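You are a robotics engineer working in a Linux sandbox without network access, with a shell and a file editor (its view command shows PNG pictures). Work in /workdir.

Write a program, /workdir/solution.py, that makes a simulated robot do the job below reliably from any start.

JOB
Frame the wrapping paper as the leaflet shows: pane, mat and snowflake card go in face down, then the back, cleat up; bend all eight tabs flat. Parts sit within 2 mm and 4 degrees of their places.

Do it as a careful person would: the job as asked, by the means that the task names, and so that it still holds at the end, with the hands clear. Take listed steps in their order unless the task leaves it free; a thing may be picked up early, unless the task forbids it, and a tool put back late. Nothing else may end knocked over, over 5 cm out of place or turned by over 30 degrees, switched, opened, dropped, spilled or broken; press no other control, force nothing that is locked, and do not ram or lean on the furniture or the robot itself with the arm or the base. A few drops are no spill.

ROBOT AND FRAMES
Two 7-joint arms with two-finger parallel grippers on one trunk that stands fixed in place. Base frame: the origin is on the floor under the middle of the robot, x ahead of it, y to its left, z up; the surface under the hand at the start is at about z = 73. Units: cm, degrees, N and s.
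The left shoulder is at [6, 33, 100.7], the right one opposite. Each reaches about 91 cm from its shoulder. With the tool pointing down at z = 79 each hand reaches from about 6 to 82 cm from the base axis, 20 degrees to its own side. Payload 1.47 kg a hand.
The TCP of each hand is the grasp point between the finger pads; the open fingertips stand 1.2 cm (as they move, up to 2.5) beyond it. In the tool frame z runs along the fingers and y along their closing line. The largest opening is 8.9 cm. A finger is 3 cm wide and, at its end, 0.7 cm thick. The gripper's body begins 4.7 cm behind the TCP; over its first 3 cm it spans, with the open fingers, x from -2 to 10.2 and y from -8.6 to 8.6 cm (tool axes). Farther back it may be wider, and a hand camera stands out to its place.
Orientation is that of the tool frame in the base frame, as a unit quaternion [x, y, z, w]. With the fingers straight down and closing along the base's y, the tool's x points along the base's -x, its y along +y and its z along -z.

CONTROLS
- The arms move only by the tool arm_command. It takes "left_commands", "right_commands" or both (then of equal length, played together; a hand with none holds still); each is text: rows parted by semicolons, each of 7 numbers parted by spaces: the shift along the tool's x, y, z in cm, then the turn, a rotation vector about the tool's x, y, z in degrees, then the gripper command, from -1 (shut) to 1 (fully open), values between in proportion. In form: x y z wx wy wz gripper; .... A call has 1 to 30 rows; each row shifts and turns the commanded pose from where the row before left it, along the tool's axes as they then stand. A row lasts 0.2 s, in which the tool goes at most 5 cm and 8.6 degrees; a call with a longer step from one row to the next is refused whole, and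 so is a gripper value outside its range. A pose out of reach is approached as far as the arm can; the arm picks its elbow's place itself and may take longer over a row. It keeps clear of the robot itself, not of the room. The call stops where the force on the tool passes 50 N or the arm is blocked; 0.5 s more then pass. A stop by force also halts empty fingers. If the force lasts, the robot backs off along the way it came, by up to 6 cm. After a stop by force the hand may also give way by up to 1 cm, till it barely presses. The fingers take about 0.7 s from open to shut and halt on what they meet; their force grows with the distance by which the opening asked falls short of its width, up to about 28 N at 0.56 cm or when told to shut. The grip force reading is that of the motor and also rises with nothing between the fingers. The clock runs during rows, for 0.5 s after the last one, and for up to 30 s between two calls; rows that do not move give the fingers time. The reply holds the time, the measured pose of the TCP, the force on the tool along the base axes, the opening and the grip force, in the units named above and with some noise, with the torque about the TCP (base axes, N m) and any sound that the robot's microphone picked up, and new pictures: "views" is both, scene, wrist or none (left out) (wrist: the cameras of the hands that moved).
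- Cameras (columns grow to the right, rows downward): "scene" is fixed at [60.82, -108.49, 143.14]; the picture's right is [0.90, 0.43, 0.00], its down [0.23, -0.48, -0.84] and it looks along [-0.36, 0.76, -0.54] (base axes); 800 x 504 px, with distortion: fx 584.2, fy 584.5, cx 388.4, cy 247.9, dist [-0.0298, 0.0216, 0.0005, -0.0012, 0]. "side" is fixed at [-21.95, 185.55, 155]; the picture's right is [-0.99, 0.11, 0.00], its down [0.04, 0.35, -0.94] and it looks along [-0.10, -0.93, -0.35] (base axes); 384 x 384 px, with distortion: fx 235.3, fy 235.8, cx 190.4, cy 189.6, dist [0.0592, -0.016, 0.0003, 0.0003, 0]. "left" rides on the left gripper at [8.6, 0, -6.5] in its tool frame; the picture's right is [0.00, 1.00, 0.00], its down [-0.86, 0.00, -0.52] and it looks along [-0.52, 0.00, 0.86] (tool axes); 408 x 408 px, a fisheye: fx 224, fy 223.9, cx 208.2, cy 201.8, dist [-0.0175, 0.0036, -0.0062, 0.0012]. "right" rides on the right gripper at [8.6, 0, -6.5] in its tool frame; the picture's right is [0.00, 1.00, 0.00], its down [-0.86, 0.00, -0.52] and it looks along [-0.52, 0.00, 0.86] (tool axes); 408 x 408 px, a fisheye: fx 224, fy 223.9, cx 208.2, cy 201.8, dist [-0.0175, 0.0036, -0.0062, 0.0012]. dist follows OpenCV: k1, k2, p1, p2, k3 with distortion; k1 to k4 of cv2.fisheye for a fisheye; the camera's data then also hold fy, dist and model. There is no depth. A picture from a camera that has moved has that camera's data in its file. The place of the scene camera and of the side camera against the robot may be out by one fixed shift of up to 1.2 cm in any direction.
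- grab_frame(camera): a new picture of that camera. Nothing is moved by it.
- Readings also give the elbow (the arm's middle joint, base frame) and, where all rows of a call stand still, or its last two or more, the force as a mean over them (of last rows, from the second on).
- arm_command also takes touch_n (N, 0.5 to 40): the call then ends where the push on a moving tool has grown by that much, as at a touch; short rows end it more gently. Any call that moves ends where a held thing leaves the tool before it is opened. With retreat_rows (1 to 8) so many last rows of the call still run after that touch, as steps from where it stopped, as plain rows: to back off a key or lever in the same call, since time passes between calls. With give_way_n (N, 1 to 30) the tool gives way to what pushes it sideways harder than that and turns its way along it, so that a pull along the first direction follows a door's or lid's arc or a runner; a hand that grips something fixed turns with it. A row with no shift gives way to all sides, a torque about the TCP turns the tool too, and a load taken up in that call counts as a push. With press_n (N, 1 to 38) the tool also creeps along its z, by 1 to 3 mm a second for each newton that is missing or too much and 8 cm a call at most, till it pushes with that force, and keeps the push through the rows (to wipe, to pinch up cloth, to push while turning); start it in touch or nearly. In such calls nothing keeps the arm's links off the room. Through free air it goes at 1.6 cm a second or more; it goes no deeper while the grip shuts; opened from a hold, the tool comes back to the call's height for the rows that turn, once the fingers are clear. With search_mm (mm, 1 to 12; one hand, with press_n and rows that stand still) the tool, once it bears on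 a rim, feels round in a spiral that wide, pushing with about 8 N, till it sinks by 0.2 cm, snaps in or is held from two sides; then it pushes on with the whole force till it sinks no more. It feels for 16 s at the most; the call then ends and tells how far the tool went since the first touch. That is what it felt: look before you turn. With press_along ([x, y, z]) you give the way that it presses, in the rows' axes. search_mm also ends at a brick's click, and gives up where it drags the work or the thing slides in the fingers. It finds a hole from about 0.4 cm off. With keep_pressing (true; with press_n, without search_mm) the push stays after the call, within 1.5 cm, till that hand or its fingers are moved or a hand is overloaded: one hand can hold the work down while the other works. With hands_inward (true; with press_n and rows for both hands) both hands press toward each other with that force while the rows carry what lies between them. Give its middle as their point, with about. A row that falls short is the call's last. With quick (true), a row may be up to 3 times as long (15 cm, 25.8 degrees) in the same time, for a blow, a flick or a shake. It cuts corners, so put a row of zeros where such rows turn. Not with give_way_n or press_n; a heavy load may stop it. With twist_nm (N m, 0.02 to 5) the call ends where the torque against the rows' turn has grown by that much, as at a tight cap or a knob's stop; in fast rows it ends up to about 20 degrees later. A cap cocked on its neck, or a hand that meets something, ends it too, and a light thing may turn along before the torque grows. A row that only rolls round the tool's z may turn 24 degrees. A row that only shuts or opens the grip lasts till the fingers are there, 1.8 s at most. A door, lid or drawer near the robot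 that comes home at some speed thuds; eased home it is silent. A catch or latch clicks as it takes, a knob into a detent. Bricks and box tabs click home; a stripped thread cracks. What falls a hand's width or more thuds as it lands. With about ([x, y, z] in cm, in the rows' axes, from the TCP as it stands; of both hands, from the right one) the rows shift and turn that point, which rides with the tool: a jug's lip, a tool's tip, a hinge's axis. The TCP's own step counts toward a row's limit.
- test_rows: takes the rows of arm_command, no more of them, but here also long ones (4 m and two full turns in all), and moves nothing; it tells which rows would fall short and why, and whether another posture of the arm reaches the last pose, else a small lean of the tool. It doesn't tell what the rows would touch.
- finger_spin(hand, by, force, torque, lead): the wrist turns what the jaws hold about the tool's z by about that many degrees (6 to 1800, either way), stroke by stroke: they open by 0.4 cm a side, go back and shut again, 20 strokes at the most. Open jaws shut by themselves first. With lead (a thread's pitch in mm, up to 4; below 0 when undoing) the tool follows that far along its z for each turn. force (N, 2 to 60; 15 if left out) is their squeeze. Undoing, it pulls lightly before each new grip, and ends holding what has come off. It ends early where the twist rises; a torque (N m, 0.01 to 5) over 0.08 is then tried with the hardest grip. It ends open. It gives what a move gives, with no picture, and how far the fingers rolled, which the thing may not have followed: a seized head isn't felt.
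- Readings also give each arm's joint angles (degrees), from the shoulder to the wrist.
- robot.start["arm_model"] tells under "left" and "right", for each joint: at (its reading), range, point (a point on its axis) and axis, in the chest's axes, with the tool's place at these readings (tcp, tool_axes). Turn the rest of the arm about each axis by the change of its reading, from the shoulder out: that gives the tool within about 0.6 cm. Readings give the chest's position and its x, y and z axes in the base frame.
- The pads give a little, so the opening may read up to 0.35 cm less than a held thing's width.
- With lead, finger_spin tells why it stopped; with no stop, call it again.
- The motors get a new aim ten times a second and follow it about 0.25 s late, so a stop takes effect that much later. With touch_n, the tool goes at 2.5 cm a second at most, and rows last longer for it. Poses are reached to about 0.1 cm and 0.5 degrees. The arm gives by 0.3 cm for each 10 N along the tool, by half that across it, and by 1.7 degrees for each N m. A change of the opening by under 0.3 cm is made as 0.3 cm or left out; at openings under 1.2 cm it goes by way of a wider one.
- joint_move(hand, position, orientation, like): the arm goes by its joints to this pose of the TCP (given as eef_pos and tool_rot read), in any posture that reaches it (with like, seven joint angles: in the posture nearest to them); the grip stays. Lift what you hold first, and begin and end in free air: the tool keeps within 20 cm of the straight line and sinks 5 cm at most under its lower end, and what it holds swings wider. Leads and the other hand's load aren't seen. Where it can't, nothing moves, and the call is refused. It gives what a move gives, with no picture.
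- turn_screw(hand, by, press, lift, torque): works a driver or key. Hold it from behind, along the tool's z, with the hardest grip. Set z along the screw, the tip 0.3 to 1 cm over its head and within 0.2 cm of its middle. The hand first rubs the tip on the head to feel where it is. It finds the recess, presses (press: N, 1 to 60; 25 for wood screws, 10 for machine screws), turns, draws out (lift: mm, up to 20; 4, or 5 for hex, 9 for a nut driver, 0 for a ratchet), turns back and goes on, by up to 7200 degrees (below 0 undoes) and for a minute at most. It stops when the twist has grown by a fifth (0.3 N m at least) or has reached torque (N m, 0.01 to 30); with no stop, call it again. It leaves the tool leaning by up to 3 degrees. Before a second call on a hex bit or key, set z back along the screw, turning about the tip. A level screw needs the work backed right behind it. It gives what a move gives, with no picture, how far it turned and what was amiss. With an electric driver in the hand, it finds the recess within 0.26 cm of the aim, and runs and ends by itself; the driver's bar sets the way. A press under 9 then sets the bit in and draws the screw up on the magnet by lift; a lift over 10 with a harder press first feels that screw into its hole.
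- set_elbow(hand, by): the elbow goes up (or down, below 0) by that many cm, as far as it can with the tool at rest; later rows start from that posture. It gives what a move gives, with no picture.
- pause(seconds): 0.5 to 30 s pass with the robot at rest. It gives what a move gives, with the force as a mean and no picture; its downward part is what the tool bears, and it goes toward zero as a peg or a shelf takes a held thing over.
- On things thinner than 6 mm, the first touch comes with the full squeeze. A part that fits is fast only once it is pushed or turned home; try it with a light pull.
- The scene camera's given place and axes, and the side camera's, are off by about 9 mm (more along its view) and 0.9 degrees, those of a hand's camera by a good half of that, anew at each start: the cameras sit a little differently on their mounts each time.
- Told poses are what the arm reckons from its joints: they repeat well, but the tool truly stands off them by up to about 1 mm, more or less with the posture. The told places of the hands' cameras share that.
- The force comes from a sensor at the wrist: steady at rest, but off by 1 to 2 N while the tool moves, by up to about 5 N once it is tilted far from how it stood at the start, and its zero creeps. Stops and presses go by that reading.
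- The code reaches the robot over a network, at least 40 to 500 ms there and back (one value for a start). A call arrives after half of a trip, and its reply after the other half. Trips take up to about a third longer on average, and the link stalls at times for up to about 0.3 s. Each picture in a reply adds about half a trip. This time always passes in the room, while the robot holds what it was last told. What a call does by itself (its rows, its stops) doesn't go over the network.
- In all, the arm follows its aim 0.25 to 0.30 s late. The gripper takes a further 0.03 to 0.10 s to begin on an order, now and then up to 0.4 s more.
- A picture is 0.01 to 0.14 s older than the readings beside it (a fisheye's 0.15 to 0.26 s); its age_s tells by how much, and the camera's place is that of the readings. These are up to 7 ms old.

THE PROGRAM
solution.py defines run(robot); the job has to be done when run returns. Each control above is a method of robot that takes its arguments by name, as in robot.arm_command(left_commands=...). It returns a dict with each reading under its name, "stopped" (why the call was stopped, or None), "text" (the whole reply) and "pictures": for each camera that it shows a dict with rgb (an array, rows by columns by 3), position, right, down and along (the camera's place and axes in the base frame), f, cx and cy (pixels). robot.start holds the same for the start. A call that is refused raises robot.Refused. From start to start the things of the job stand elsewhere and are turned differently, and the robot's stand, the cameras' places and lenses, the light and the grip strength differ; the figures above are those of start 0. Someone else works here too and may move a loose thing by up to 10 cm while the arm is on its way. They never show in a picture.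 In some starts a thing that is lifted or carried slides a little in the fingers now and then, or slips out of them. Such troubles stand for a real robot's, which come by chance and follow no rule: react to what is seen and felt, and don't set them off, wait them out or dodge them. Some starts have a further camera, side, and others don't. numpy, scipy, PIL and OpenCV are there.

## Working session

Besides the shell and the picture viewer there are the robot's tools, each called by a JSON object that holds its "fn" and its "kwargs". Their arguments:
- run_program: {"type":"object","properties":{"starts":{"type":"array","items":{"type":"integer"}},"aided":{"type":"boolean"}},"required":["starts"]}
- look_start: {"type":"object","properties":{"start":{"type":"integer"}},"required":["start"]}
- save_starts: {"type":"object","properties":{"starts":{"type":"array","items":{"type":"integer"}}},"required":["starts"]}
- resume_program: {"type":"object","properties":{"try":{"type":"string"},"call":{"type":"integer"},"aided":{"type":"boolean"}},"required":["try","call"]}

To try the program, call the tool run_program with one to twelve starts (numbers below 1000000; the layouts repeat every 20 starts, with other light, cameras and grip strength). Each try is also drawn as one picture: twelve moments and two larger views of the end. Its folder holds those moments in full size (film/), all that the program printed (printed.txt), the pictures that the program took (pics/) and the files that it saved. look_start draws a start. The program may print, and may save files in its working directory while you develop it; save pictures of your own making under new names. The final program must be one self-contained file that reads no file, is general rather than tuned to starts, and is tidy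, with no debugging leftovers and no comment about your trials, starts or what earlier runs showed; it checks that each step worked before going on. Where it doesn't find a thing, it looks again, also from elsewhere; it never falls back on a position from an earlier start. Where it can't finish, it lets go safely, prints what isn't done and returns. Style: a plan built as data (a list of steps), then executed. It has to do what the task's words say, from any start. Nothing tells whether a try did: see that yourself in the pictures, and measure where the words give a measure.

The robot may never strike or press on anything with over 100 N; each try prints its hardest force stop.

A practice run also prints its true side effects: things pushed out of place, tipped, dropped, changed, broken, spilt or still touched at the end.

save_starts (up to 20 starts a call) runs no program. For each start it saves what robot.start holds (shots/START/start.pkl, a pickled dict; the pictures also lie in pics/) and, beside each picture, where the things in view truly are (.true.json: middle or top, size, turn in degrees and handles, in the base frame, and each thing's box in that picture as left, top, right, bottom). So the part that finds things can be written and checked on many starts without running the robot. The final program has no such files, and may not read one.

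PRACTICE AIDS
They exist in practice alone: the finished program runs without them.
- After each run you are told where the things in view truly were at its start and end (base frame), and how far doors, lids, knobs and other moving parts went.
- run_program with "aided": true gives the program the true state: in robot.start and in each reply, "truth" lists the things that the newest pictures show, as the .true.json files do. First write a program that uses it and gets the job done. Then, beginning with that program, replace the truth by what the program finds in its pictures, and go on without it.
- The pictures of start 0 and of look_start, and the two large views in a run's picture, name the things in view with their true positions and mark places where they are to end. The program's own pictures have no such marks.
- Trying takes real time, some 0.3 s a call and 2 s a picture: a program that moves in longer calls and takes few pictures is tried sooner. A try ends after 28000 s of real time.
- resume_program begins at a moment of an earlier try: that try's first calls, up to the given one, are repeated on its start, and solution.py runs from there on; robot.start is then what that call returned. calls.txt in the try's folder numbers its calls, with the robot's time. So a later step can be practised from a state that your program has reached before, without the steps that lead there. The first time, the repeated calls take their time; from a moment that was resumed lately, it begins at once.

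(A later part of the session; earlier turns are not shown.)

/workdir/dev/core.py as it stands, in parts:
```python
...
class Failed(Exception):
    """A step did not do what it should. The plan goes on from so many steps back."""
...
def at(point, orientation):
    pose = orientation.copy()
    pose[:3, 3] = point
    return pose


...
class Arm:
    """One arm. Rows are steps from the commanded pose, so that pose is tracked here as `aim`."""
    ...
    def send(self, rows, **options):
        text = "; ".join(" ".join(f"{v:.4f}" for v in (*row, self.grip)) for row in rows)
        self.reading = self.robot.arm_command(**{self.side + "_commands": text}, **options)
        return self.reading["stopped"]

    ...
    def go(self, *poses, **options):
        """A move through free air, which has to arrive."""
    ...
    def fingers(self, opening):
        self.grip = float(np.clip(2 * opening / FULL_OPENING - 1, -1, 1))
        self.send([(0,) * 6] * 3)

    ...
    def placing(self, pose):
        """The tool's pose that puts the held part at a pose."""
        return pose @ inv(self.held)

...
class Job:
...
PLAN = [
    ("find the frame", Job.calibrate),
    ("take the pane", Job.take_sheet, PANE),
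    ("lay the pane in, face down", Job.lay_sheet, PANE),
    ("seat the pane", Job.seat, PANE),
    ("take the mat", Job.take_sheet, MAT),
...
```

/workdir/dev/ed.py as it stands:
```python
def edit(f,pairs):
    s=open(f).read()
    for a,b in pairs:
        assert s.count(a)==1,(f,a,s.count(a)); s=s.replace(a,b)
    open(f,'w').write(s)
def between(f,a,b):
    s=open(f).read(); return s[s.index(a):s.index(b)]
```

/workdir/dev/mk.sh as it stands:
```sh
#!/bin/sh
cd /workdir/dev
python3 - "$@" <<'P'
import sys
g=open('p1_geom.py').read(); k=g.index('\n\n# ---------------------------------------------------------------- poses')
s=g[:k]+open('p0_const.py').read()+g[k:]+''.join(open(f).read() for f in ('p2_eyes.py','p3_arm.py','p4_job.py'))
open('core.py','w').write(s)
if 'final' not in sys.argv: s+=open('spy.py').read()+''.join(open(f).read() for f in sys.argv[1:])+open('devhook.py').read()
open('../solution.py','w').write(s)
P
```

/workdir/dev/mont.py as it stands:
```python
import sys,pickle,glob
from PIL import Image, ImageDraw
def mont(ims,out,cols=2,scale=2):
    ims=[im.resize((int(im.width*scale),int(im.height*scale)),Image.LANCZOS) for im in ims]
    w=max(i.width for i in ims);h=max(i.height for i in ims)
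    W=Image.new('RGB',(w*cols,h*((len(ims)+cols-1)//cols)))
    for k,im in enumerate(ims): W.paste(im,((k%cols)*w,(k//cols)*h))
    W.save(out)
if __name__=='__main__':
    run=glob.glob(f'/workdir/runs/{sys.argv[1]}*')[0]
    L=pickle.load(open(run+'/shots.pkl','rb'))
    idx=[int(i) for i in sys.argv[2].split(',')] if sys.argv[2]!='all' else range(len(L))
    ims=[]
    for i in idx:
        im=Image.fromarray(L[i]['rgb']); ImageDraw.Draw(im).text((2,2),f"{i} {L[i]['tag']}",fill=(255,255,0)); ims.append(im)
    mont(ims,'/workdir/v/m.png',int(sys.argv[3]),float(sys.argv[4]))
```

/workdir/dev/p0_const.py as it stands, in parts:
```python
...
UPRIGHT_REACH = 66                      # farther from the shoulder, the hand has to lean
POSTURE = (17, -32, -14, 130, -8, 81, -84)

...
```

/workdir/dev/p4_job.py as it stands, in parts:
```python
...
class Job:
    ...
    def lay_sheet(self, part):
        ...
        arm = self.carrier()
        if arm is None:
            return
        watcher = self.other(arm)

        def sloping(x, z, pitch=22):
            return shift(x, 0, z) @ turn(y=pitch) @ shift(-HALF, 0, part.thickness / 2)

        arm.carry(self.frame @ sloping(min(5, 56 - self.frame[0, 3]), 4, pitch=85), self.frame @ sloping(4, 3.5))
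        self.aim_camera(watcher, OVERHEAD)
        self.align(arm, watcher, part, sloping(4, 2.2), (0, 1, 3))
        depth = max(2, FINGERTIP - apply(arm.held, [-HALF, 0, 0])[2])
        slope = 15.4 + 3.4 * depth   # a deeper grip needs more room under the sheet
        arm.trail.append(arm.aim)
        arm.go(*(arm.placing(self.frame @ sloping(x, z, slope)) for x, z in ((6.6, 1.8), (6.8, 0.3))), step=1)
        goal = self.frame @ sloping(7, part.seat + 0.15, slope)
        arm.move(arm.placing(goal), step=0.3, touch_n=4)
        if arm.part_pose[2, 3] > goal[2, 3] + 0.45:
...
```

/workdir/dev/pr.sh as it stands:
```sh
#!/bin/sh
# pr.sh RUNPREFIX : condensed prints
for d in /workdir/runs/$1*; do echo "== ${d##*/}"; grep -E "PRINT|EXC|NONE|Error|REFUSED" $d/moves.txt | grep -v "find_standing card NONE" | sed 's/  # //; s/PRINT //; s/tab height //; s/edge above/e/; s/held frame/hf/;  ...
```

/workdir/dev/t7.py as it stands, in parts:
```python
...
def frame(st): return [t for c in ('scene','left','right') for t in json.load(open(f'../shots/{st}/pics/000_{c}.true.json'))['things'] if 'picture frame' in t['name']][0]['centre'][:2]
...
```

{"fn": "run_program", "kwargs": {"starts": [7000,7104,7206,7307,7409,7510,7612,7813]}}

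```text
start 7000: the program ran to its end; ended at 705 s after 351 calls; force stops 0; side effects: none; picture: runs/029_start7000/film.png
truly, at the start (base frame, cm): clear pane middle [45.3, 20.0, 81.5], turned -90.0 degrees; green window mat middle [60.3, 20.0, 81.5], turned -90.0 degrees; snowflake paper card middle [62.3, -26.0, 81.5], turned -90.0 degrees; cleated frame back middle [50.6, -33.7, 74.7], turned 68.0 degrees; white picture frame middle [52.4, -3.0, 75.0], turned -90.0 degrees; picture project board middle [60.4, -3.0, 75.1], turned -90.0 degrees; picture leaflet middle [77.5, -3.0, 87.2], turned -90.0 degrees; peppermint box middle [38.0, 48.0, 74.4], turned -180.0 degrees
truly, at the end (base frame, cm): clear pane middle [52.7, -2.9, 75.0], turned -90.0 degrees; green window mat middle [52.7, -2.9, 75.3], turned -90.0 degrees; snowflake paper card middle [52.7, -3.0, 75.6], turned -90.0 degrees; cleated frame back middle [52.6, -2.9, 76.6], turned 90.0 degrees; peppermint box middle [38.0, 48.0, 74.4], turned -180.0 degrees; lower right white frame tab middle [49.0, -9.8, 76.1], turned to -0.0 degrees (shut 0.0, open 100.0); shirt gift box middle [60.2, 46.5, 74.7], turned -90.0 degrees; near right white frame tab middle [45.8, -6.6, 76.1], turned to -0.0 degrees (shut 0.0, open 100.0); folded green t-shirt middle [63.3, 46.6, 74.4], turned -90.0 degrees; upper right white frame tab middle [56.2, -9.8, 76.1], turned to -0.0 degrees (shut 0.0, open 100.0)
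truly, parts that move: lower right white frame tab turns from 0 (shut) to 100 (open) degrees: 95 at the start, -0 to 95 on the way, -0 at the end; far right white frame tab turns from 0 (shut) to 100 (open) degrees: 95 at the start, 0 to 95 on the way, 0 at the end; upper left white frame tab turns from 0 (shut) to 100 (open) degrees: 95 at the start, -0 to 95 on the way, -0 at the end; upper right white frame tab turns from 0 (shut) to 100 (open) degrees: 95 at the start, -0 to 95 on the way, -0 at the end; far left white frame tab turns from 0 (shut) to 100 (open) degrees: 95 at the start, 0.2 to 95 on the way, 0.2 at the end; near right white frame tab turns from 0 (shut) to 100 (open) degrees: 95 at the start, -0 to 95 on the way, -0 at the end; near left white frame tab turns from 0 (shut) to 100 (open) degrees: 95 at the start, -0 to 95 on the way, -0 at the end; lower left white frame tab turns from 0 (shut) to 100 (open) degrees: 95 at the start, -0 to 95 on the way, -0 at the end
Done: all four parts lie in the frame and the eight tabs are flat.

start 7104: the program ran to its end; ended at 631 s after 344 calls; force stops 0; side effects: none; picture: runs/029_start7104/film.png
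truly, at the start (base frame, cm): clear pane middle [40.3, 25.0, 81.5], turned -90.0 degrees; green window mat middle [55.3, 25.0, 81.5], turned -90.0 degrees; snowflake paper card middle [57.3, -21.0, 81.5], turned -90.0 degrees; cleated frame back middle [37.7, -23.6, 74.7], turned -14.0 degrees; lower right white frame tab middle [43.8, -5.4, 76.7], turned to 95.0 degrees (shut 0.0, open 100.0); white picture frame middle [47.4, 2.0, 75.0], turned -90.0 degrees; picture project board middle [55.4, 2.0, 75.1], turned -90.0 degrees; picture leaflet middle [72.5, 2.0, 87.2], turned -90.0 degrees; shirt gift box middle [55.2, 51.5, 74.7], turned -90.0 degrees; folded green t-shirt middle [58.3, 51.6, 74.4], turned -90.0 degrees; peppermint box middle [33.0, 53.0, 74.4], turned -180.0 degrees
truly, at the end (base frame, cm): clear pane middle [47.7, 2.0, 75.0], turned -90.0 degrees; green window mat middle [47.7, 1.8, 75.3], turned -90.0 degrees; snowflake paper card middle [47.7, 1.9, 75.6], turned -90.0 degrees; cleated frame back middle [47.6, 1.9, 76.6], turned 90.0 degrees; peppermint box middle [33.0, 53.0, 74.4], turned -180.0 degrees; shirt gift box middle [55.2, 51.5, 74.7], turned -90.0 degrees; folded green t-shirt middle [58.3, 51.6, 74.4], turned -90.0 degrees; lower right white frame tab middle [44.0, -4.9, 76.1], turned to -0.0 degrees (shut 0.0, open 100.0); upper right white frame tab middle [51.2, -4.9, 76.1], turned to -0.0 degrees (shut 0.0, open 100.0); near right white frame tab middle [40.8, -1.6, 76.1], turned to -0.0 degrees (shut 0.0, open 100.0); far left white frame tab middle [54.4, 5.5, 76.1], turned to 0.2 degrees (shut 0.0, open 100.0)
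truly, parts that move: lower right white frame tab turns from 0 (shut) to 100 (open) degrees: 95 at the start, -0 to 95 on the way, -0 at the end; upper right white frame tab turns from 0 (shut) to 100 (open) degrees: 95 at the start, -0 to 95 on the way, -0 at the end; near right white frame tab turns from 0 (shut) to 100 (open) degrees: 95 at the start, -0 to 95 on the way, -0 at the end; upper left white frame tab turns from 0 (shut) to 100 (open) degrees: 95 at the start, -0 to 95 on the way, -0 at the end; far right white frame tab turns from 0 (shut) to 100 (open) degrees: 95 at the start, 0 to 95 on the way, 0 at the end; far left white frame tab turns from 0 (shut) to 100 (open) degrees: 95 at the start, 0.2 to 95 on the way, 0.2 at the end; lower left white frame tab turns from 0 (shut) to 100 (open) degrees: 95 at the start, -0 to 95 on the way, -0 at the end; near left white frame tab turns from 0 (shut) to 100 (open) degrees: 95 at the start, -0 to 95 on the way, -0 at the end
Done: all four parts lie in the frame and the eight tabs are flat.

start 7206: the program ran to its end; ended at 596 s after 344 calls; force stops 0; side effects: none; picture: runs/029_start7206/film.png
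truly, at the start (base frame, cm): clear pane middle [35.3, 25.0, 81.5], turned -90.0 degrees; green window mat middle [50.3, 25.0, 81.5], turned -90.0 degrees; snowflake paper card middle [52.3, -21.0, 81.5], turned -90.0 degrees; cleated frame back middle [34.4, -25.4, 74.7], turned -161.0 degrees; upper right white frame tab middle [46.0, -5.4, 76.7], turned to 95.0 degrees (shut 0.0, open 100.0); lower right white frame tab middle [38.8, -5.4, 76.7], turned to 95.0 degrees (shut 0.0, open 100.0); upper left white frame tab middle [46.0, 9.4, 76.7], turned to 95.0 degrees (shut 0.0, open 100.0); near right white frame tab middle [35.0, -1.6, 76.7], turned to 95.0 degrees (shut 0.0, open 100.0); picture leaflet middle [67.5, 2.0, 87.2], turned -90.0 degrees; white picture frame middle [42.4, 2.0, 75.0], turned -90.0 degrees; lower left white frame tab middle [38.8, 9.4, 76.7], turned to 95.0 degrees (shut 0.0, open 100.0); near left white frame tab middle [35.0, 5.6, 76.7], turned to 95.0 degrees (shut 0.0, open 100.0); folded green t-shirt middle [53.3, 51.6, 74.4], turned -90.0 degrees; picture project board middle [50.4, 2.0, 75.1], turned -90.0 degrees; shirt gift box middle [50.2, 51.5, 74.7], turned -90.0 degrees; folding guide middle [81.7, 49.0, 82.5], turned -90.0 degrees
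truly, at the end (base frame, cm): clear pane middle [43.0, 1.9, 75.0], turned -90.0 degrees; green window mat middle [43.0, 2.0, 75.3], turned -90.0 degrees; snowflake paper card middle [42.9, 1.9, 75.6], turned -90.0 degrees; cleated frame back middle [42.8, 1.9, 76.6], turned -90.0 degrees; peppermint box middle [28.0, 53.0, 74.4], turned -180.0 degrees; shirt gift box middle [50.2, 51.5, 74.7], turned -90.0 degrees; folded green t-shirt middle [53.3, 51.6, 74.4], turned -90.0 degrees; lower right white frame tab middle [39.2, -4.9, 76.1], turned to -0.0 degrees (shut 0.0, open 100.0); upper right white frame tab middle [46.4, -4.9, 76.1], turned to -0.0 degrees (shut 0.0, open 100.0); near right white frame tab middle [36.1, -1.6, 76.1], turned to -0.0 degrees (shut 0.0, open 100.0); white picture frame middle [42.9, 1.9, 75.0], turned -90.0 degrees
truly, parts that move: upper right white frame tab turns from 0 (shut) to 100 (open) degrees: 95 at the start, -0 to 95 on the way, -0 at the end; lower right white frame tab turns from 0 (shut) to 100 (open) degrees: 95 at the start, -0 to 95 on the way, -0 at the end; upper left white frame tab turns from 0 (shut) to 100 (open) degrees: 95 at the start, -0 to 95 on the way, -0 at the end; near right white frame tab turns from 0 (shut) to 100 (open) degrees: 95 at the start, -0 to 95 on the way, -0 at the end; lower left white frame tab turns from 0 (shut) to 100 (open) degrees: 95 at the start, -0 to 95 on the way, -0 at the end; near left white frame tab turns from 0 (shut) to 100 (open) degrees: 95 at the start, -0 to 95 on the way, -0 at the end; far right white frame tab turns from 0 (shut) to 100 (open) degrees: 95 at the start, 0 to 95 on the way, 0 at the end; far left white frame tab turns from 0 (shut) to 100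 (open) degrees: 95 at the start, 0.3 to 95 on the way, 0.3 at the end
Done: all four parts lie in the frame and the eight tabs are flat.

start 7307: the program ran to its end; ended at 660 s after 359 calls; force stops 0; side effects: none; picture: runs/029_start7307/film.png
truly, at the start (base frame, cm): clear pane middle [35.3, 25.0, 81.5], turned -90.0 degrees; green window mat middle [50.3, 25.0, 81.5], turned -90.0 degrees; snowflake paper card middle [52.3, -21.0, 81.5], turned -90.0 degrees; cleated frame back middle [37.9, -23.3, 74.7], turned 87.0 degrees; white picture frame middle [42.4, 2.0, 75.0], turned -90.0 degrees; picture leaflet middle [67.5, 2.0, 87.2], turned -90.0 degrees; picture project board middle [50.4, 2.0, 75.1], turned -90.0 degrees
truly, at the end (base frame, cm): clear pane middle [42.7, 2.0, 75.0], turned -90.0 degrees; green window mat middle [42.7, 2.0, 75.3], turned -90.0 degrees; snowflake paper card middle [42.7, 1.9, 75.6], turned -90.0 degrees; cleated frame back middle [42.6, 1.9, 76.6], turned 90.0 degrees; peppermint box middle [28.0, 53.0, 74.4], turned -180.0 degrees; shirt gift box middle [50.2, 51.5, 74.7], turned -90.0 degrees; folded green t-shirt middle [53.3, 51.6, 74.4], turned -90.0 degrees; lower right white frame tab middle [39.0, -4.9, 76.1], turned to -0.0 degrees (shut 0.0, open 100.0); upper right white frame tab middle [46.2, -4.9, 76.1], turned to -0.0 degrees (shut 0.0, open 100.0); far left white frame tab middle [49.4, 5.5, 76.1], turned to 0.6 degrees (shut 0.0, open 100.0); near right white frame tab middle [35.8, -1.7, 76.1], turned to -0.0 degrees (shut 0.0, open 100.0); white picture frame middle [42.6, 1.9, 75.0], turned -90.0 degrees
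truly, parts that move: upper right white frame tab turns from 0 (shut) to 100 (open) degrees: 95 at the start, -0 to 95 on the way, -0 at the end; lower right white frame tab turns from 0 (shut) to 100 (open) degrees: 95 at the start, -0 to 95 on the way, -0 at the end; far left white frame tab turns from 0 (shut) to 100 (open) degrees: 95 at the start, 0.6 to 95 on the way, 0.6 at the end; far right white frame tab turns from 0 (shut) to 100 (open) degrees: 95 at the start, 0 to 95 on the way, -0 at the end; upper left white frame tab turns from 0 (shut) to 100 (open) degrees: 95 at the start, -0 to 95 on the way, -0 at the end; near right white frame tab turns from 0 (shut) to 100 (open) degrees: 95 at the start, -0 to 95 on the way, -0 at the end; lower left white frame tab turns from 0 (shut) to 100 (open) degrees: 95 at the start, -0 to 95 on the way, -0 at the end; near left white frame tab turns from 0 (shut) to 100 (open) degrees: 95 at the start, -0 to 95 on the way, -0 at the end
Done: all four parts lie in the frame and the eight tabs are flat.

start 7409: the program ran to its end; ended at 658 s after 352 calls; force stops 0; side effects: none; picture: runs/029_start7409/film.png
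truly, at the start (base frame, cm): clear pane middle [50.3, 35.0, 81.5], turned -90.0 degrees; green window mat middle [65.3, 35.0, 81.5], turned -90.0 degrees; snowflake paper card middle [67.3, -11.0, 81.5], turned -90.0 degrees; cleated frame back middle [54.9, -12.6, 74.7], turned -83.0 degrees; lower left white frame tab middle [53.8, 19.4, 76.7], turned to 95.0 degrees (shut 0.0, open 100.0); white picture frame middle [57.4, 12.0, 75.0], turned -90.0 degrees; peppermint box middle [43.0, 63.0, 74.4], turned -180.0 degrees; picture project board middle [65.4, 12.0, 75.1], turned -90.0 degrees; lower right white frame tab middle [53.8, 4.6, 76.7], turned to 95.0 degrees (shut 0.0, open 100.0); shirt gift box middle [65.2, 61.5, 74.7], turned -90.0 degrees; folded green t-shirt middle [68.3, 61.6, 74.4], turned -90.0 degrees; picture leaflet middle [82.5, 12.0, 87.2], turned -90.0 degrees
truly, at the end (base frame, cm): clear pane middle [57.9, 12.0, 75.0], turned -90.0 degrees; green window mat middle [57.9, 12.0, 75.3], turned -90.0 degrees; snowflake paper card middle [57.9, 12.0, 75.6], turned -90.0 degrees; cleated frame back middle [57.8, 11.9, 76.6], turned -90.0 degrees; upper left white frame tab middle [61.4, 18.8, 76.1], turned to -0.0 degrees (shut 0.0, open 100.0); near right white frame tab middle [51.0, 8.4, 76.1], turned to -0.0 degrees (shut 0.0, open 100.0); white picture frame middle [57.8, 12.0, 75.0], turned -90.0 degrees; peppermint box middle [43.0, 63.0, 74.4], turned -180.0 degrees; far left white frame tab middle [64.6, 15.6, 76.1], turned to 0.7 degrees (shut 0.0, open 100.0); lower right white frame tab middle [54.2, 5.2, 76.1], turned to -0.0 degrees (shut 0.0, open 100.0)
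truly, parts that move: lower left white frame tab turns from 0 (shut) to 100 (open) degrees: 95 at the start, -0 to 95 on the way, -0 at the end; lower right white frame tab turns from 0 (shut) to 100 (open) degrees: 95 at the start, -0 to 95 on the way, -0 at the end; far right white frame tab turns from 0 (shut) to 100 (open) degrees: 95 at the start, -0 to 95 on the way, -0 at the end; upper right white frame tab turns from 0 (shut) to 100 (open) degrees: 95 at the start, -0 to 95 on the way, -0 at the end; near right white frame tab turns from 0 (shut) to 100 (open) degrees: 95 at the start, -0 to 95 on the way, -0 at the end; upper left white frame tab turns from 0 (shut) to 100 (open) degrees: 95 at the start, -0 to 95 on the way, -0 at the end; far left white frame tab turns from 0 (shut) to 100 (open) degrees: 95 at the start, 0.7 to 95 on the way, 0.7 at the end; near left white frame tab turns from 0 (shut) to 100 (open) degrees: 95 at the start, -0 to 95 on the way, -0 at the end
Done: all four parts lie in the frame and the eight tabs are flat.

start 7510: the program ran to its end; ended at 733 s after 353 calls; force stops 0; side effects: none; picture: runs/029_start7510/film.png
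truly, at the start (base frame, cm): clear pane middle [40.3, 20.0, 81.5], turned -90.0 degrees; green window mat middle [55.3, 20.0, 81.5], turned -90.0 degrees; snowflake paper card middle [57.3, -26.0, 81.5], turned -90.0 degrees; cleated frame back middle [44.2, -22.8, 74.7], turned 75.0 degrees; lower right white frame tab middle [43.8, -10.4, 76.7], turned to 95.0 degrees (shut 0.0, open 100.0); white picture frame middle [47.4, -3.0, 75.0], turned -90.0 degrees; picture project board middle [55.4, -3.0, 75.1], turned -90.0 degrees; picture leaflet middle [72.5, -3.0, 87.2], turned -90.0 degrees; shirt gift box middle [55.2, 46.5, 74.7], turned -90.0 degrees; folded green t-shirt middle [58.3, 46.6, 74.4], turned -90.0 degrees; peppermint box middle [33.0, 48.0, 74.4], turned -180.0 degrees
truly, at the end (base frame, cm): clear pane middle [47.8, -2.9, 75.0], turned -90.0 degrees; green window mat middle [47.8, -2.8, 75.3], turned -90.0 degrees; snowflake paper card middle [47.8, -3.0, 75.6], turned -90.0 degrees; cleated frame back middle [47.7, -2.9, 76.6], turned 90.0 degrees; peppermint box middle [33.0, 48.0, 74.4], turned -180.0 degrees; shirt gift box middle [55.2, 46.5, 74.7], turned -90.0 degrees; lower right white frame tab middle [44.1, -9.7, 76.1], turned to -0.0 degrees (shut 0.0, open 100.0); folded green t-shirt middle [58.3, 46.6, 74.4], turned -90.0 degrees; near right white frame tab middle [40.9, -6.5, 76.1], turned to -0.0 degrees (shut 0.0, open 100.0); upper right white frame tab middle [51.3, -9.7, 76.1], turned to -0.0 degrees (shut 0.0, open 100.0); far right white frame tab middle [54.5, -6.5, 76.1], turned to -0.0 degrees (shut 0.0, open 100.0); white picture frame middle [47.7, -2.9, 75.0], turned -90.0 degrees
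truly, parts that move: lower right white frame tab turns from 0 (shut) to 100 (open) degrees: 95 at the start, -0 to 95 on the way, -0 at the end; upper right white frame tab turns from 0 (shut) to 100 (open) degrees: 95 at the start, -0 to 95 on the way, -0 at the end; upper left white frame tab turns from 0 (shut) to 100 (open) degrees: 95 at the start, -0 to 95 on the way, -0 at the end; far left white frame tab turns from 0 (shut) to 100 (open) degrees: 95 at the start, 0 to 95 on the way, 0 at the end; far right white frame tab turns from 0 (shut) to 100 (open) degrees: 95 at the start, 0 to 95 on the way, -0 at the end; lower left white frame tab turns from 0 (shut) to 100 (open) degrees: 95 at the start, -0 to 95 on the way, -0 at the end; near right white frame tab turns from 0 (shut) to 100 (open) degrees: 95 at the start, -0 to 95 on the way, -0 at the end; near left white frame tab turns from 0 (shut) to 100 (open) degrees: 95 at the start, -0 to 95 on the way, -0 at the end
Done: all four parts lie in the frame and the eight tabs are flat.

start 7612: the program ran to its end; ended at 684 s after 349 calls; force stops 0; side effects: none; picture: runs/029_start7612/film.png
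truly, at the start (base frame, cm): clear pane middle [45.3, 30.0, 81.5], turned -90.0 degrees; green window mat middle [60.3, 30.0, 81.5], turned -90.0 degrees; snowflake paper card middle [62.3, -16.0, 81.5], turned -90.0 degrees; cleated frame back middle [50.3, -17.7, 74.7], turned 67.0 degrees; upper left white frame tab middle [56.0, 14.4, 76.7], turned to 95.0 degrees (shut 0.0, open 100.0); white picture frame middle [52.4, 7.0, 75.0], turned -90.0 degrees; picture project board middle [60.4, 7.0, 75.1], turned -90.0 degrees; picture leaflet middle [77.5, 7.0, 87.2], turned -90.0 degrees; peppermint box middle [38.0, 58.0, 74.4], turned -180.0 degrees; shirt gift box middle [60.2, 56.5, 74.7], turned -90.0 degrees; folded green t-shirt middle [63.3, 56.6, 74.4], turned -90.0 degrees
truly, at the end (base frame, cm): clear pane middle [52.9, 7.0, 75.0], turned -90.0 degrees; green window mat middle [52.9, 7.1, 75.3], turned -90.0 degrees; snowflake paper card middle [52.9, 7.0, 75.6], turned -90.0 degrees; cleated frame back middle [52.8, 7.0, 76.6], turned 90.0 degrees; peppermint box middle [38.0, 58.0, 74.4], turned -180.0 degrees; near right white frame tab middle [46.0, 3.4, 76.1], turned to -0.0 degrees (shut 0.0, open 100.0); far left white frame tab middle [59.6, 10.6, 76.2], turned to 1.2 degrees (shut 0.0, open 100.0); white picture frame middle [52.8, 7.0, 75.0], turned -90.0 degrees; shirt gift box middle [60.2, 56.5, 74.7], turned -90.0 degrees
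truly, parts that move: upper left white frame tab turns from 0 (shut) to 100 (open) degrees: 95 at the start, -0 to 95 on the way, -0 at the end; lower right white frame tab turns from 0 (shut) to 100 (open) degrees: 95 at the start, -0 to 95 on the way, -0 at the end; far left white frame tab turns from 0 (shut) to 100 (open) degrees: 95 at the start, 1.2 to 95 on the way, 1.2 at the end; upper right white frame tab turns from 0 (shut) to 100 (open) degrees: 95 at the start, -0 to 95 on the way, -0 at the end; far right white frame tab turns from 0 (shut) to 100 (open) degrees: 95 at the start, 0 to 95 on the way, -0 at the end; near left white frame tab turns from 0 (shut) to 100 (open) degrees: 95 at the start, -0 to 95 on the way, -0 at the end; lower left white frame tab turns from 0 (shut) to 100 (open) degrees: 95 at the start, -0 to 95 on the way, -0 at the end; near right white frame tab turns from 0 (shut) to 100 (open) degrees: 95 at the start, -0 to 95 on the way, -0 at the end
Done: all four parts lie in the frame and the eight tabs are flat.

start 7813: the program ran to its end; ended at 765 s after 343 calls; force stops 0; side effects: none; picture: runs/029_start7813/film.png
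truly, at the start (base frame, cm): clear pane middle [45.3, 25.0, 81.5], turned -90.0 degrees; green window mat middle [60.3, 25.0, 81.5], turned -90.0 degrees; snowflake paper card middle [62.3, -21.0, 81.5], turned -90.0 degrees; cleated frame back middle [44.7, -25.3, 74.7], turned 78.0 degrees; white picture frame middle [52.4, 2.0, 75.0], turned -90.0 degrees; picture project board middle [60.4, 2.0, 75.1], turned -90.0 degrees; peppermint box middle [38.0, 53.0, 74.4], turned -180.0 degrees; picture leaflet middle [77.5, 2.0, 87.2], turned -90.0 degrees
truly, at the end (base frame, cm): clear pane middle [53.0, 2.0, 75.0], turned -90.0 degrees; green window mat middle [53.0, 2.1, 75.3], turned -90.0 degrees; snowflake paper card middle [53.0, 2.0, 75.6], turned -90.0 degrees; cleated frame back middle [52.9, 2.0, 76.6], turned 90.0 degrees; peppermint box middle [38.0, 53.0, 74.4], turned -180.0 degrees; shirt gift box middle [60.2, 51.5, 74.7], turned -90.0 degrees; lower right white frame tab middle [49.3, -4.8, 76.1], turned to -0.0 degrees (shut 0.0, open 100.0); folded green t-shirt middle [63.3, 51.6, 74.4], turned -90.0 degrees; near right white frame tab middle [46.1, -1.7, 76.1], turned to -0.0 degrees (shut 0.0, open 100.0)
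truly, parts that move: lower right white frame tab turns from 0 (shut) to 100 (open) degrees: 95 at the start, -0 to 95 on the way, -0 at the end; far right white frame tab turns from 0 (shut) to 100 (open) degrees: 95 at the start, 1.1 to 95 on the way, 1.1 at the end; upper left white frame tab turns from 0 (shut) to 100 (open) degrees: 95 at the start, -0 to 95 on the way, -0 at the end; upper right white frame tab turns from 0 (shut) to 100 (open) degrees: 95 at the start, -0 to 95 on the way, -0 at the end; far left white frame tab turns from 0 (shut) to 100 (open) degrees: 95 at the start, 0.6 to 95 on the way, 0.6 at the end; lower left white frame tab turns from 0 (shut) to 100 (open) degrees: 95 at the start, -0 to 95 on the way, -0 at the end; near right white frame tab turns from 0 (shut) to 100 (open) degrees: 95 at the start, -0 to 95 on the way, -0 at the end; near left white frame tab turns from 0 (shut) to 100 (open) degrees: 95 at the start, -0 to 95 on the way, -0 at the end
Done: all four parts lie in the frame and the eight tabs are flat.
```

```bash
cd /workdir/dev; cat > e12.py <<'P'
def _inject(fault):
    name, kind, val = fault
    g = globals()
    if kind == 'never':
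        real = g['find_held']
        g['find_held'] = lambda picture, part, *a: None if part.name == name else real(picture, part, *a)
    else:
        real_carry, real_lay = Arm.carry, Job.lay_sheet
        state = {}
        def lay(self, part):
            state['on'] = part.name == name and 'done' not in state; real_lay(self, part)
        def carry(self, *poses):
            if state.get('on'):
                state.update(on=False, done=True); goal = self.placing(poses[0])
                self.go(at(self.aim[:3, 3] + val * (goal[:3, 3] - self.aim[:3, 3]), self.aim), step=2.5)
                self.fingers(3); self.send([(0,) * 6] * 4); self.fingers(0); print('INJECT slip', name, val)
                raise Failed('slipped')
            real_carry(self, *poses)
        Arm.carry = carry
        for i, st in enumerate(PLAN):
            if st[1] is real_lay: PLAN[i] = (st[0], lay, *st[2:])
_plain = run
def run(robot):
    fx = [t for t in robot.start['truth'] if 'green window' in t['name']][0]['centre']
    _inject(FAULTS[round(fx[0] - 7.9), round(fx[1] - 23)]); _plain(robot)
FAULTS = {(52, -3): ('pane', 'never', 0), (47, 7): ('pane', 'slip', 0.25), (57, 12): ('pane', 'slip', 0.6), (42, 2): ('pane', 'slip', 0.95)}
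P
./mk.sh e12.py
```

```text
(no output)
```

{"fn": "run_program", "kwargs": {"starts": [40,54,9,6], "aided": true}}

```text
start 40: the program ran to its end; ended at 275 s after 158 calls; force stops 0; side effects: none; picture: runs/030_start40/film.png
truly, at the start (base frame, cm): clear pane middle [45.3, 20.0, 81.5], turned -90.0 degrees; green window mat middle [60.3, 20.0, 81.5], turned -90.0 degrees; snowflake paper card middle [62.3, -26.0, 81.5], turned -90.0 degrees; cleated frame back middle [50.6, -33.7, 74.7], turned 68.0 degrees; lower right white frame tab middle [48.8, -10.4, 76.7], turned to 95.0 degrees (shut 0.0, open 100.0); upper right white frame tab middle [56.0, -10.4, 76.7], turned to 95.0 degrees (shut 0.0, open 100.0); lower left white frame tab middle [48.8, 4.4, 76.7], turned to 95.0 degrees (shut 0.0, open 100.0); upper left white frame tab middle [56.0, 4.4, 76.7], turned to 95.0 degrees (shut 0.0, open 100.0); white picture frame middle [52.4, -3.0, 75.0], turned -90.0 degrees; picture project board middle [60.4, -3.0, 75.1], turned -90.0 degrees; picture leaflet middle [77.5, -3.0, 87.2], turned -90.0 degrees
truly, at the end (base frame, cm): clear pane middle [45.5, 20.0, 81.5], turned -90.0 degrees; green window mat middle [60.3, 20.0, 81.5], turned -90.0 degrees; snowflake paper card middle [62.3, -26.0, 81.5], turned -90.0 degrees; cleated frame back middle [50.6, -33.7, 74.7], turned 68.0 degrees; peppermint box middle [38.0, 48.0, 74.4], turned -180.0 degrees; lower right white frame tab middle [48.8, -10.4, 76.7], turned to 95.0 degrees (shut 0.0, open 100.0); near right white frame tab middle [45.0, -6.6, 76.7], turned to 95.0 degrees (shut 0.0, open 100.0); shirt gift box middle [60.2, 46.5, 74.7], turned -90.0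 degrees; upper right white frame tab middle [56.0, -10.4, 76.7], turned to 95.0 degrees (shut 0.0, open 100.0); folded green t-shirt middle [63.3, 46.6, 74.4], turned -90.0 degrees; lower left white frame tab middle [48.8, 4.5, 76.7], turned to 95.0 degrees (shut 0.0, open 100.0)
truly, parts that move: lower right white frame tab turns from 0 (shut) to 100 (open) degrees: 95 at the start, 95 to 95 on the way, 95 at the end; upper right white frame tab turns from 0 (shut) to 100 (open) degrees: 95 at the start, 95 to 95 on the way, 95 at the end; lower left white frame tab turns from 0 (shut) to 100 (open) degrees: 95 at the start, 95 to 95 on the way, 95 at the end; upper left white frame tab turns from 0 (shut) to 100 (open) degrees: 95 at the start, 95 to 95 on the way, 95 at the end; near right white frame tab turns from 0 (shut) to 100 (open) degrees: 95 at the start, 95 to 95 on the way, 95 at the end; far left white frame tab turns from 0 (shut) to 100 (open) degrees: 95 at the start, 95 to 95 on the way, 95 at the end; far right white frame tab turns from 0 (shut) to 100 (open) degrees: 95 at the start, 95 to 95 on the way, 95 at the end; near left white frame tab turns from 0 (shut) to 100 (open) degrees: 95 at the start, 95 to 95 on the way, 95 at the end

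start 54: the program ran to its end; ended at 324 s after 254 calls; force stops 0; side effects: none; picture: runs/030_start54/film.png
truly, at the start (base frame, cm): clear pane middle [40.3, 30.0, 81.5], turned -90.0 degrees; green window mat middle [55.3, 30.0, 81.5], turned -90.0 degrees; snowflake paper card middle [57.3, -16.0, 81.5], turned -90.0 degrees; cleated frame back middle [41.9, -20.1, 74.7], turned 38.0 degrees; lower left white frame tab middle [43.8, 14.4, 76.7], turned to 95.0 degrees (shut 0.0, open 100.0); white picture frame middle [47.4, 7.0, 75.0], turned -90.0 degrees; picture project board middle [55.4, 7.0, 75.1], turned -90.0 degrees; picture leaflet middle [72.5, 7.0, 87.2], turned -90.0 degrees
truly, at the end (base frame, cm): clear pane middle [38.1, 23.2, 76.5], turned -98.0 degrees; green window mat middle [55.3, 30.0, 81.5], turned -90.0 degrees; snowflake paper card middle [57.3, -16.0, 81.5], turned -90.0 degrees; cleated frame back middle [41.9, -20.1, 74.7], turned 38.0 degrees; peppermint box middle [33.0, 58.0, 74.4], turned -180.0 degrees; far left white frame tab middle [54.8, 10.6, 76.7], turned to 95.0 degrees (shut 0.0, open 100.0); white picture frame middle [47.4, 7.0, 75.0], turned -90.0 degrees; near right white frame tab middle [40.0, 3.3, 76.7], turned to 95.0 degrees (shut 0.0, open 100.0); shirt gift box middle [55.2, 56.5, 74.7], turned -90.0 degrees; folded green t-shirt middle [58.3, 56.6, 74.4], turned -90.0 degrees; lower right white frame tab middle [43.8, -0.5, 76.7], turned to 95.0 degrees (shut 0.0, open 100.0)
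truly, parts that move: lower left white frame tab turns from 0 (shut) to 100 (open) degrees: 95 at the start, 95 to 95 on the way, 95 at the end; upper right white frame tab turns from 0 (shut) to 100 (open) degrees: 95 at the start, 95 to 95 on the way, 95 at the end; lower right white frame tab turns from 0 (shut) to 100 (open) degrees: 95 at the start, 95 to 95 on the way, 95 at the end; upper left white frame tab turns from 0 (shut) to 100 (open) degrees: 95 at the start, 95 to 95 on the way, 95 at the end; far left white frame tab turns from 0 (shut) to 100 (open) degrees: 95 at the start, 95 to 95 on the way, 95 at the end; far right white frame tab turns from 0 (shut) to 100 (open) degrees: 95 at the start, 95 to 95 on the way, 95 at the end; near right white frame tab turns from 0 (shut) to 100 (open) degrees: 95 at the start, 95 to 95 on the way, 95 at the end; near left white frame tab turns from 0 (shut) to 100 (open) degrees: 95 at the start, 95 to 95 on the way, 95 at the end

start 9: the program ran to its end; ended at 373 s after 215 calls; force stops 1, the hardest at 56 N; side effects: none; picture: runs/030_start9/film.png
truly, at the start (base frame, cm): clear pane middle [50.3, 35.0, 81.5], turned -90.0 degrees; green window mat middle [65.3, 35.0, 81.5], turned -90.0 degrees; snowflake paper card middle [67.3, -11.0, 81.5], turned -90.0 degrees; cleated frame back middle [54.9, -12.6, 74.7], turned -83.0 degrees; white picture frame middle [57.4, 12.0, 75.0], turned -90.0 degrees; picture project board middle [65.4, 12.0, 75.1], turned -90.0 degrees
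truly, at the end (base frame, cm): clear pane middle [56.2, 18.8, 77.0], turned -82.0 degrees; green window mat middle [65.5, 35.2, 81.5], turned -90.0 degrees; snowflake paper card middle [67.3, -11.0, 81.5], turned -90.0 degrees; cleated frame back middle [54.9, -12.6, 74.7], turned -83.0 degrees; white picture frame middle [59.4, 20.0, 75.0], turned -102.0 degrees; peppermint box middle [43.0, 63.0, 74.4], turned -180.0 degrees
truly, parts that move: lower right white frame tab turns from 0 (shut) to 100 (open) degrees: 95 at the start, 95 to 95 on the way, 95 at the end; upper right white frame tab turns from 0 (shut) to 100 (open) degrees: 95 at the start, 95 to 95 on the way, 95 at the end; upper left white frame tab turns from 0 (shut) to 100 (open) degrees: 95 at the start, 95 to 95 on the way, 95 at the end; far left white frame tab turns from 0 (shut) to 100 (open) degrees: 95 at the start, 95 to 95 on the way, 95 at the end; far right white frame tab turns from 0 (shut) to 100 (open) degrees: 95 at the start, 95 to 95 on the way, 95 at the end; lower left white frame tab turns from 0 (shut) to 100 (open) degrees: 95 at the start, 95 to 95 on the way, 95 at the end; near right white frame tab turns from 0 (shut) to 100 (open) degrees: 95 at the start, 95 to 95 on the way, 95 at the end

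start 6: the program ran to its end; ended at 414 s after 206 calls; force stops 0; side effects: none; picture: runs/030_start6/film.png
truly, at the start (base frame, cm): clear pane middle [35.3, 25.0, 81.5], turned -90.0 degrees; green window mat middle [50.3, 25.0, 81.5], turned -90.0 degrees; snowflake paper card middle [52.3, -21.0, 81.5], turned -90.0 degrees; cleated frame back middle [34.4, -25.4, 74.7], turned -161.0 degrees; upper right white frame tab middle [46.0, -5.4, 76.7], turned to 95.0 degrees (shut 0.0, open 100.0); lower right white frame tab middle [38.8, -5.4, 76.7], turned to 95.0 degrees (shut 0.0, open 100.0); white picture frame middle [42.4, 2.0, 75.0], turned -90.0 degrees; picture leaflet middle [67.5, 2.0, 87.2], turned -90.0 degrees; picture project board middle [50.4, 2.0, 75.1], turned -90.0 degrees; folded green t-shirt middle [53.3, 51.6, 74.4], turned -90.0 degrees; shirt gift box middle [50.2, 51.5, 74.7], turned -90.0 degrees; peppermint box middle [28.0, 53.0, 74.4], turned -180.0 degrees
truly, at the end (base frame, cm): clear pane middle [42.2, 1.3, 76.8], turned -104.0 degrees; green window mat middle [50.3, 25.0, 81.5], turned -90.0 degrees; snowflake paper card middle [52.3, -21.0, 81.5], turned -90.0 degrees; cleated frame back middle [34.4, -25.4, 74.7], turned -161.0 degrees; peppermint box middle [28.0, 53.0, 74.4], turned -180.0 degrees; shirt gift box middle [50.2, 51.5, 74.7], turned -90.0 degrees; lower right white frame tab middle [39.5, -8.7, 76.7], turned to 95.0 degrees (shut 0.0, open 100.0); folded green t-shirt middle [53.3, 51.6, 74.4], turned -90.0 degrees; upper right white frame tab middle [46.7, -8.4, 76.7], turned to 95.0 degrees (shut 0.0, open 100.0); near right white frame tab middle [35.6, -5.0, 76.7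], turned to 95.0 degrees (shut 0.0, open 100.0); far right white frame tab middle [50.4, -4.4, 76.7], turned to 95.0 degrees (shut 0.0, open 100.0)
truly, parts that move: upper right white frame tab turns from 0 (shut) to 100 (open) degrees: 95 at the start, 95 to 95 on the way, 95 at the end; lower right white frame tab turns from 0 (shut) to 100 (open) degrees: 95 at the start, 95 to 95 on the way, 95 at the end; near right white frame tab turns from 0 (shut) to 100 (open) degrees: 95 at the start, 95 to 95 on the way, 95 at the end; upper left white frame tab turns from 0 (shut) to 100 (open) degrees: 95 at the start, 95 to 96.4 on the way, 96.4 at the end; far right white frame tab turns from 0 (shut) to 100 (open) degrees: 95 at the start, 95 to 95 on the way, 95 at the end; far left white frame tab turns from 0 (shut) to 100 (open) degrees: 95 at the start, 95 to 95 on the way, 95 at the end; lower left white frame tab turns from 0 (shut) to 100 (open) degrees: 95 at the start, 95 to 95 on the way, 95 at the end; near left white frame tab turns from 0 (shut) to 100 (open) degrees: 95 at the start, 95 to 95.8 on the way, 95.8 at the end
```

```bash
cd /workdir/dev && cp final_v2.py ../solution.py; ./pr.sh 030 70 | cut -c1-700; grep -B4 "passed its limit" ../runs/030_start9/moves.txt | cut -c1-140; python3 - <<'P'
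import pickle
from mont import mont
from PIL import Image
ims=[]
for r in ('54','9','6'):
    L=pickle.load(open(f'../runs/030_start{r}/shots.pkl','rb'))
    ims.append(Image.fromarray(L[14]['rgb']))
mont(ims,'/workdir/v/m.png',3,1.2)
P
```

```text
== 030_start40
Could not lay the pane in, face down: the pane is not seen in the fing|Could not lay the pane in, face down: the pane is not seen in the fing|Could not lay the pane in, face down: the pane is not seen in the fing|Could not lay the pane in, face down: the pane is not seen in the fing|Not done: lay the pane in, face down; seat the pane; take the mat; lay|
== 030_start54
INJECT slip pane 0.25|Could not lay the pane in, face down: slipped|Could not seat the pane: the pane is not in the frame|find_standing pane NONE|find_standing pane NONE|find_standing pane NONE|find_standing pane NONE|find_standing pane NONE|find_standing pane NONE|find_standing pane NONE|find_standing pane NONE|Could not take the pane: the pane is not in a slot|find_standing pane NONE|find_standing pane NONE|find_standing pane NONE|find_standing pane NONE|find_standing pane NONE|find_standing pane NONE|find_standing pane NONE|find_standing pane NONE|Could not take the pane: the pane is not in a slot|find_standing pane NONE|find_standing pane NONE|find_standing pane NONE|find_standing pane N
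== 030_start6
INJECT slip pane 0.95|Could not lay the pane in, face down: slipped|Could not seat the pane: the pane lay on the rim|Could not seat the pane: the pane lay on the rim|Could not seat the pane: the pane lay on the rim|Could not seat the pane: the pane lay on the rim|Not done: seat the pane; take the mat; lay the mat in, face down; seat|
== 030_start9
INJECT slip pane 0.60|Could not lay the pane in, face down: slipped|Could not lay the pane in, face down: the left arm did not arrive: sto|Could not seat the pane: the pane lay on the rim|Could not seat the pane: the pane lay on the rim|Could not seat the pane: the pane lay on the rim|Could not seat the pane: the pane lay on the rim|Not done: seat the pane; take the mat; lay the mat in, face down; seat|
78 t124.0 arm_c r [59.38, 4.37, 96.96] F[0.5, 0.2, -0.1] w8.88 q[30, 30, 0, 78, 13, 64, -64]  
79 t127.8 arm_c r [38.02, -33.92, 105.92] F[0.2, 0.3, -0.8] w8.88 q[17, -32, -14, 130, -7, 81, -83]  
80 t129.4 joint r [38.02, -34.01, 106.03] F[0.4, 0.3, -0.6] w8.88 q[17, -32, -14, 130, -7, 81, -83]  
81 t130.8 arm_c l [54.94, 11.82, 94.17] F[0.1, -0.4, 1.2] w0.29 q[32, 10, -9, 110, 0, 55, -66]  
82 t134.0 arm_c l [50.09, 11.62, 89.0] F[-0.1, -0.8, -2.8] w0.23 q[39, 0, -3, 147, -126, 41, 60] stopped in row 13 (left hand): the force on
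  # PRINT Could not lay the pane in, face down: the left arm did not arrive: stopped in row 13 (left hand): the force on the tool passed its
```

View /workdir/v/m.png

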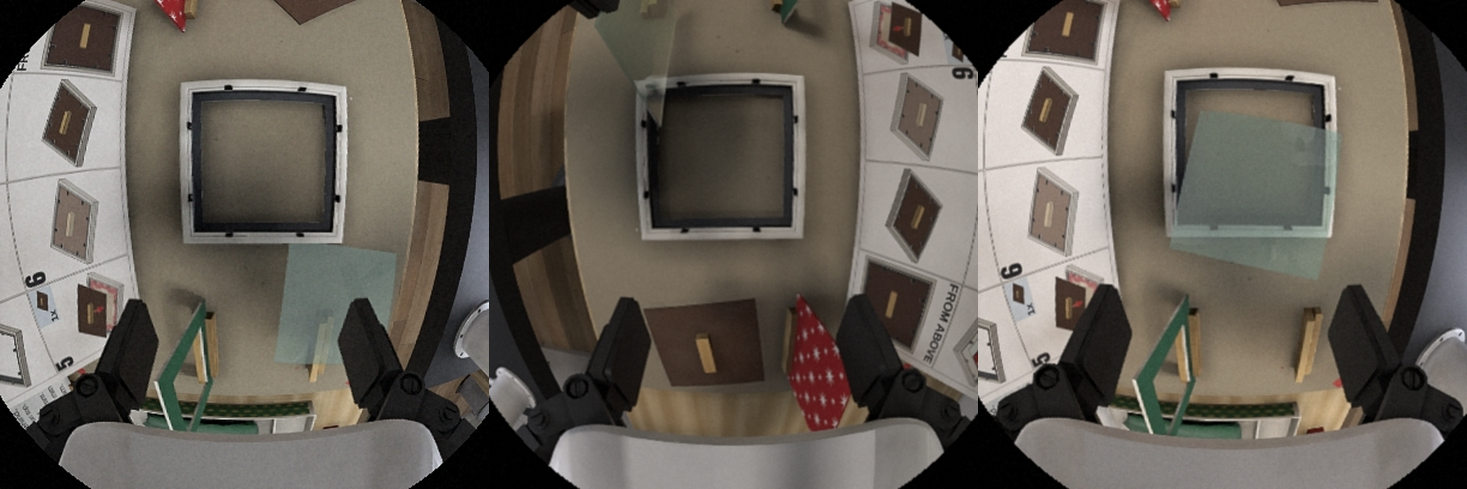

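```bash
cd /workdir/dev && python3 - <<'P'
from ed import *
edit('p4_job.py',[('''        arm.carry(self.frame @ sloping(min(5, 56 - self.frame[0, 3]), 4, pitch=85), self.frame @ sloping(4, 3.5))
''','''        reachable = min(5, UPRIGHT_SHEET_REACH - self.frame[0, 3])
        arm.carry(*(self.frame @ sloping(*stage) for stage in ((reachable, 4, 85), (reachable / 2 + 1.5, 4, 55), (4, 3.5))))
''')])
edit('p4_job.py',[('''        arm.carry(*(self.frame @ sloping(*stage) for stage in ((reachable, 4, 85), (reachable / 2 + 1.5, 4, 55), (4, 3.5))))
''','''        stages = (reachable, 4, 85), (reachable / 2 + 1.5, 4, 55), (4, 3.5, 22)
        arm.carry(*(self.frame @ sloping(*stage) for stage in stages))
''')])
edit('p0_const.py',[('''POSTURE =''','''UPRIGHT_SHEET_REACH = 56                # how far ahead of the base a hand carries an upright sheet
POSTURE =''')])
P
./mk.sh final && cp ../solution.py final_v3.py && awk 'length>120{print FILENAME":"FNR": "length}' ../solution.py; sed -n '/def take_sheet/,/def locate_back/p' ../solution.py
```

```text
    def take_sheet(self, part):
        """Take a sheet by its top edge and draw it out along its slot."""
        arm, pose = self.locate_standing(part)
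        pivot = shift(*apply(pose, [HALF - 1, 0, 0])[:2], self.frame[2, 3] + SLOT_FLOOR + 1) @ turn(z=heading(pose))
        tool = shift(0.5 - HALF) @ turn(y=-90) @ arm.upright()
        way = [pivot @ turn(y=pitch) @ shift(1 - HALF - height) @ tool
               for height, pitch in ((0, 94), (1.2, 92.5), (2.5, 90), (4, 87))]
        arm.fingers(7)
        self.grip(arm, part, way, part.thickness)
        arm.held = inv(tool)

    def lay_sheet(self, part):
        """Set a sheet's far edge into the frame, then let its near edge down off the lower finger."""
        arm = self.carrier()
        if arm is None:
            return
        watcher = self.other(arm)

        def sloping(x, z, pitch=22):
            return shift(x, 0, z) @ turn(y=pitch) @ shift(-HALF, 0, part.thickness / 2)

        reachable = min(5, UPRIGHT_SHEET_REACH - self.frame[0, 3])
        stages = (reachable, 4, 85), (reachable / 2 + 1.5, 4, 55), (4, 3.5, 22)
        arm.carry(*(self.frame @ sloping(*stage) for stage in stages))
        self.aim_camera(watcher, OVERHEAD)
        self.align(arm, watcher, part, sloping(4, 2.2), (0, 1, 3))
        depth = max(2, FINGERTIP - apply(arm.held, [-HALF, 0, 0])[2])
        slope = 15.4 + 3.4 * depth   # a deeper grip needs more room under the sheet
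        arm.trail.append(arm.aim)
        arm.go(*(arm.placing(self.frame @ sloping(x, z, slope)) for x, z in ((6.6, 1.8), (6.8, 0.3))), step=1)
        goal = self.frame @ sloping(7, part.seat + 0.15, slope)
        arm.move(arm.placing(goal), step=0.3, touch_n=4)
        if arm.part_pose[2, 3] > goal[2, 3] + 0.45:
            raise Failed(f"the {part.name} did not go into the frame")
        hinge = at(apply(arm.aim @ arm.held, [-HALF, 0, -1.5]), self.frame)
        arm.fingers(3)
        arm.held = None
        watcher.park()
        arm.move(*(hinge @ shift(-0.01 * angle, 0, -0.015 * angle) @ turn(y=angle) @ inv(hinge) @ arm.aim
                   for angle in (7, 14, 21, 28)))
        arm.move(shift(*0.25 * UP - (0.65 + 0.8 * depth) * self.frame[:3, 0]) @ arm.aim, step=0.2)
        arm.rise(92)
        arm.park()

    # -------- the back

    def locate_back(self):
```

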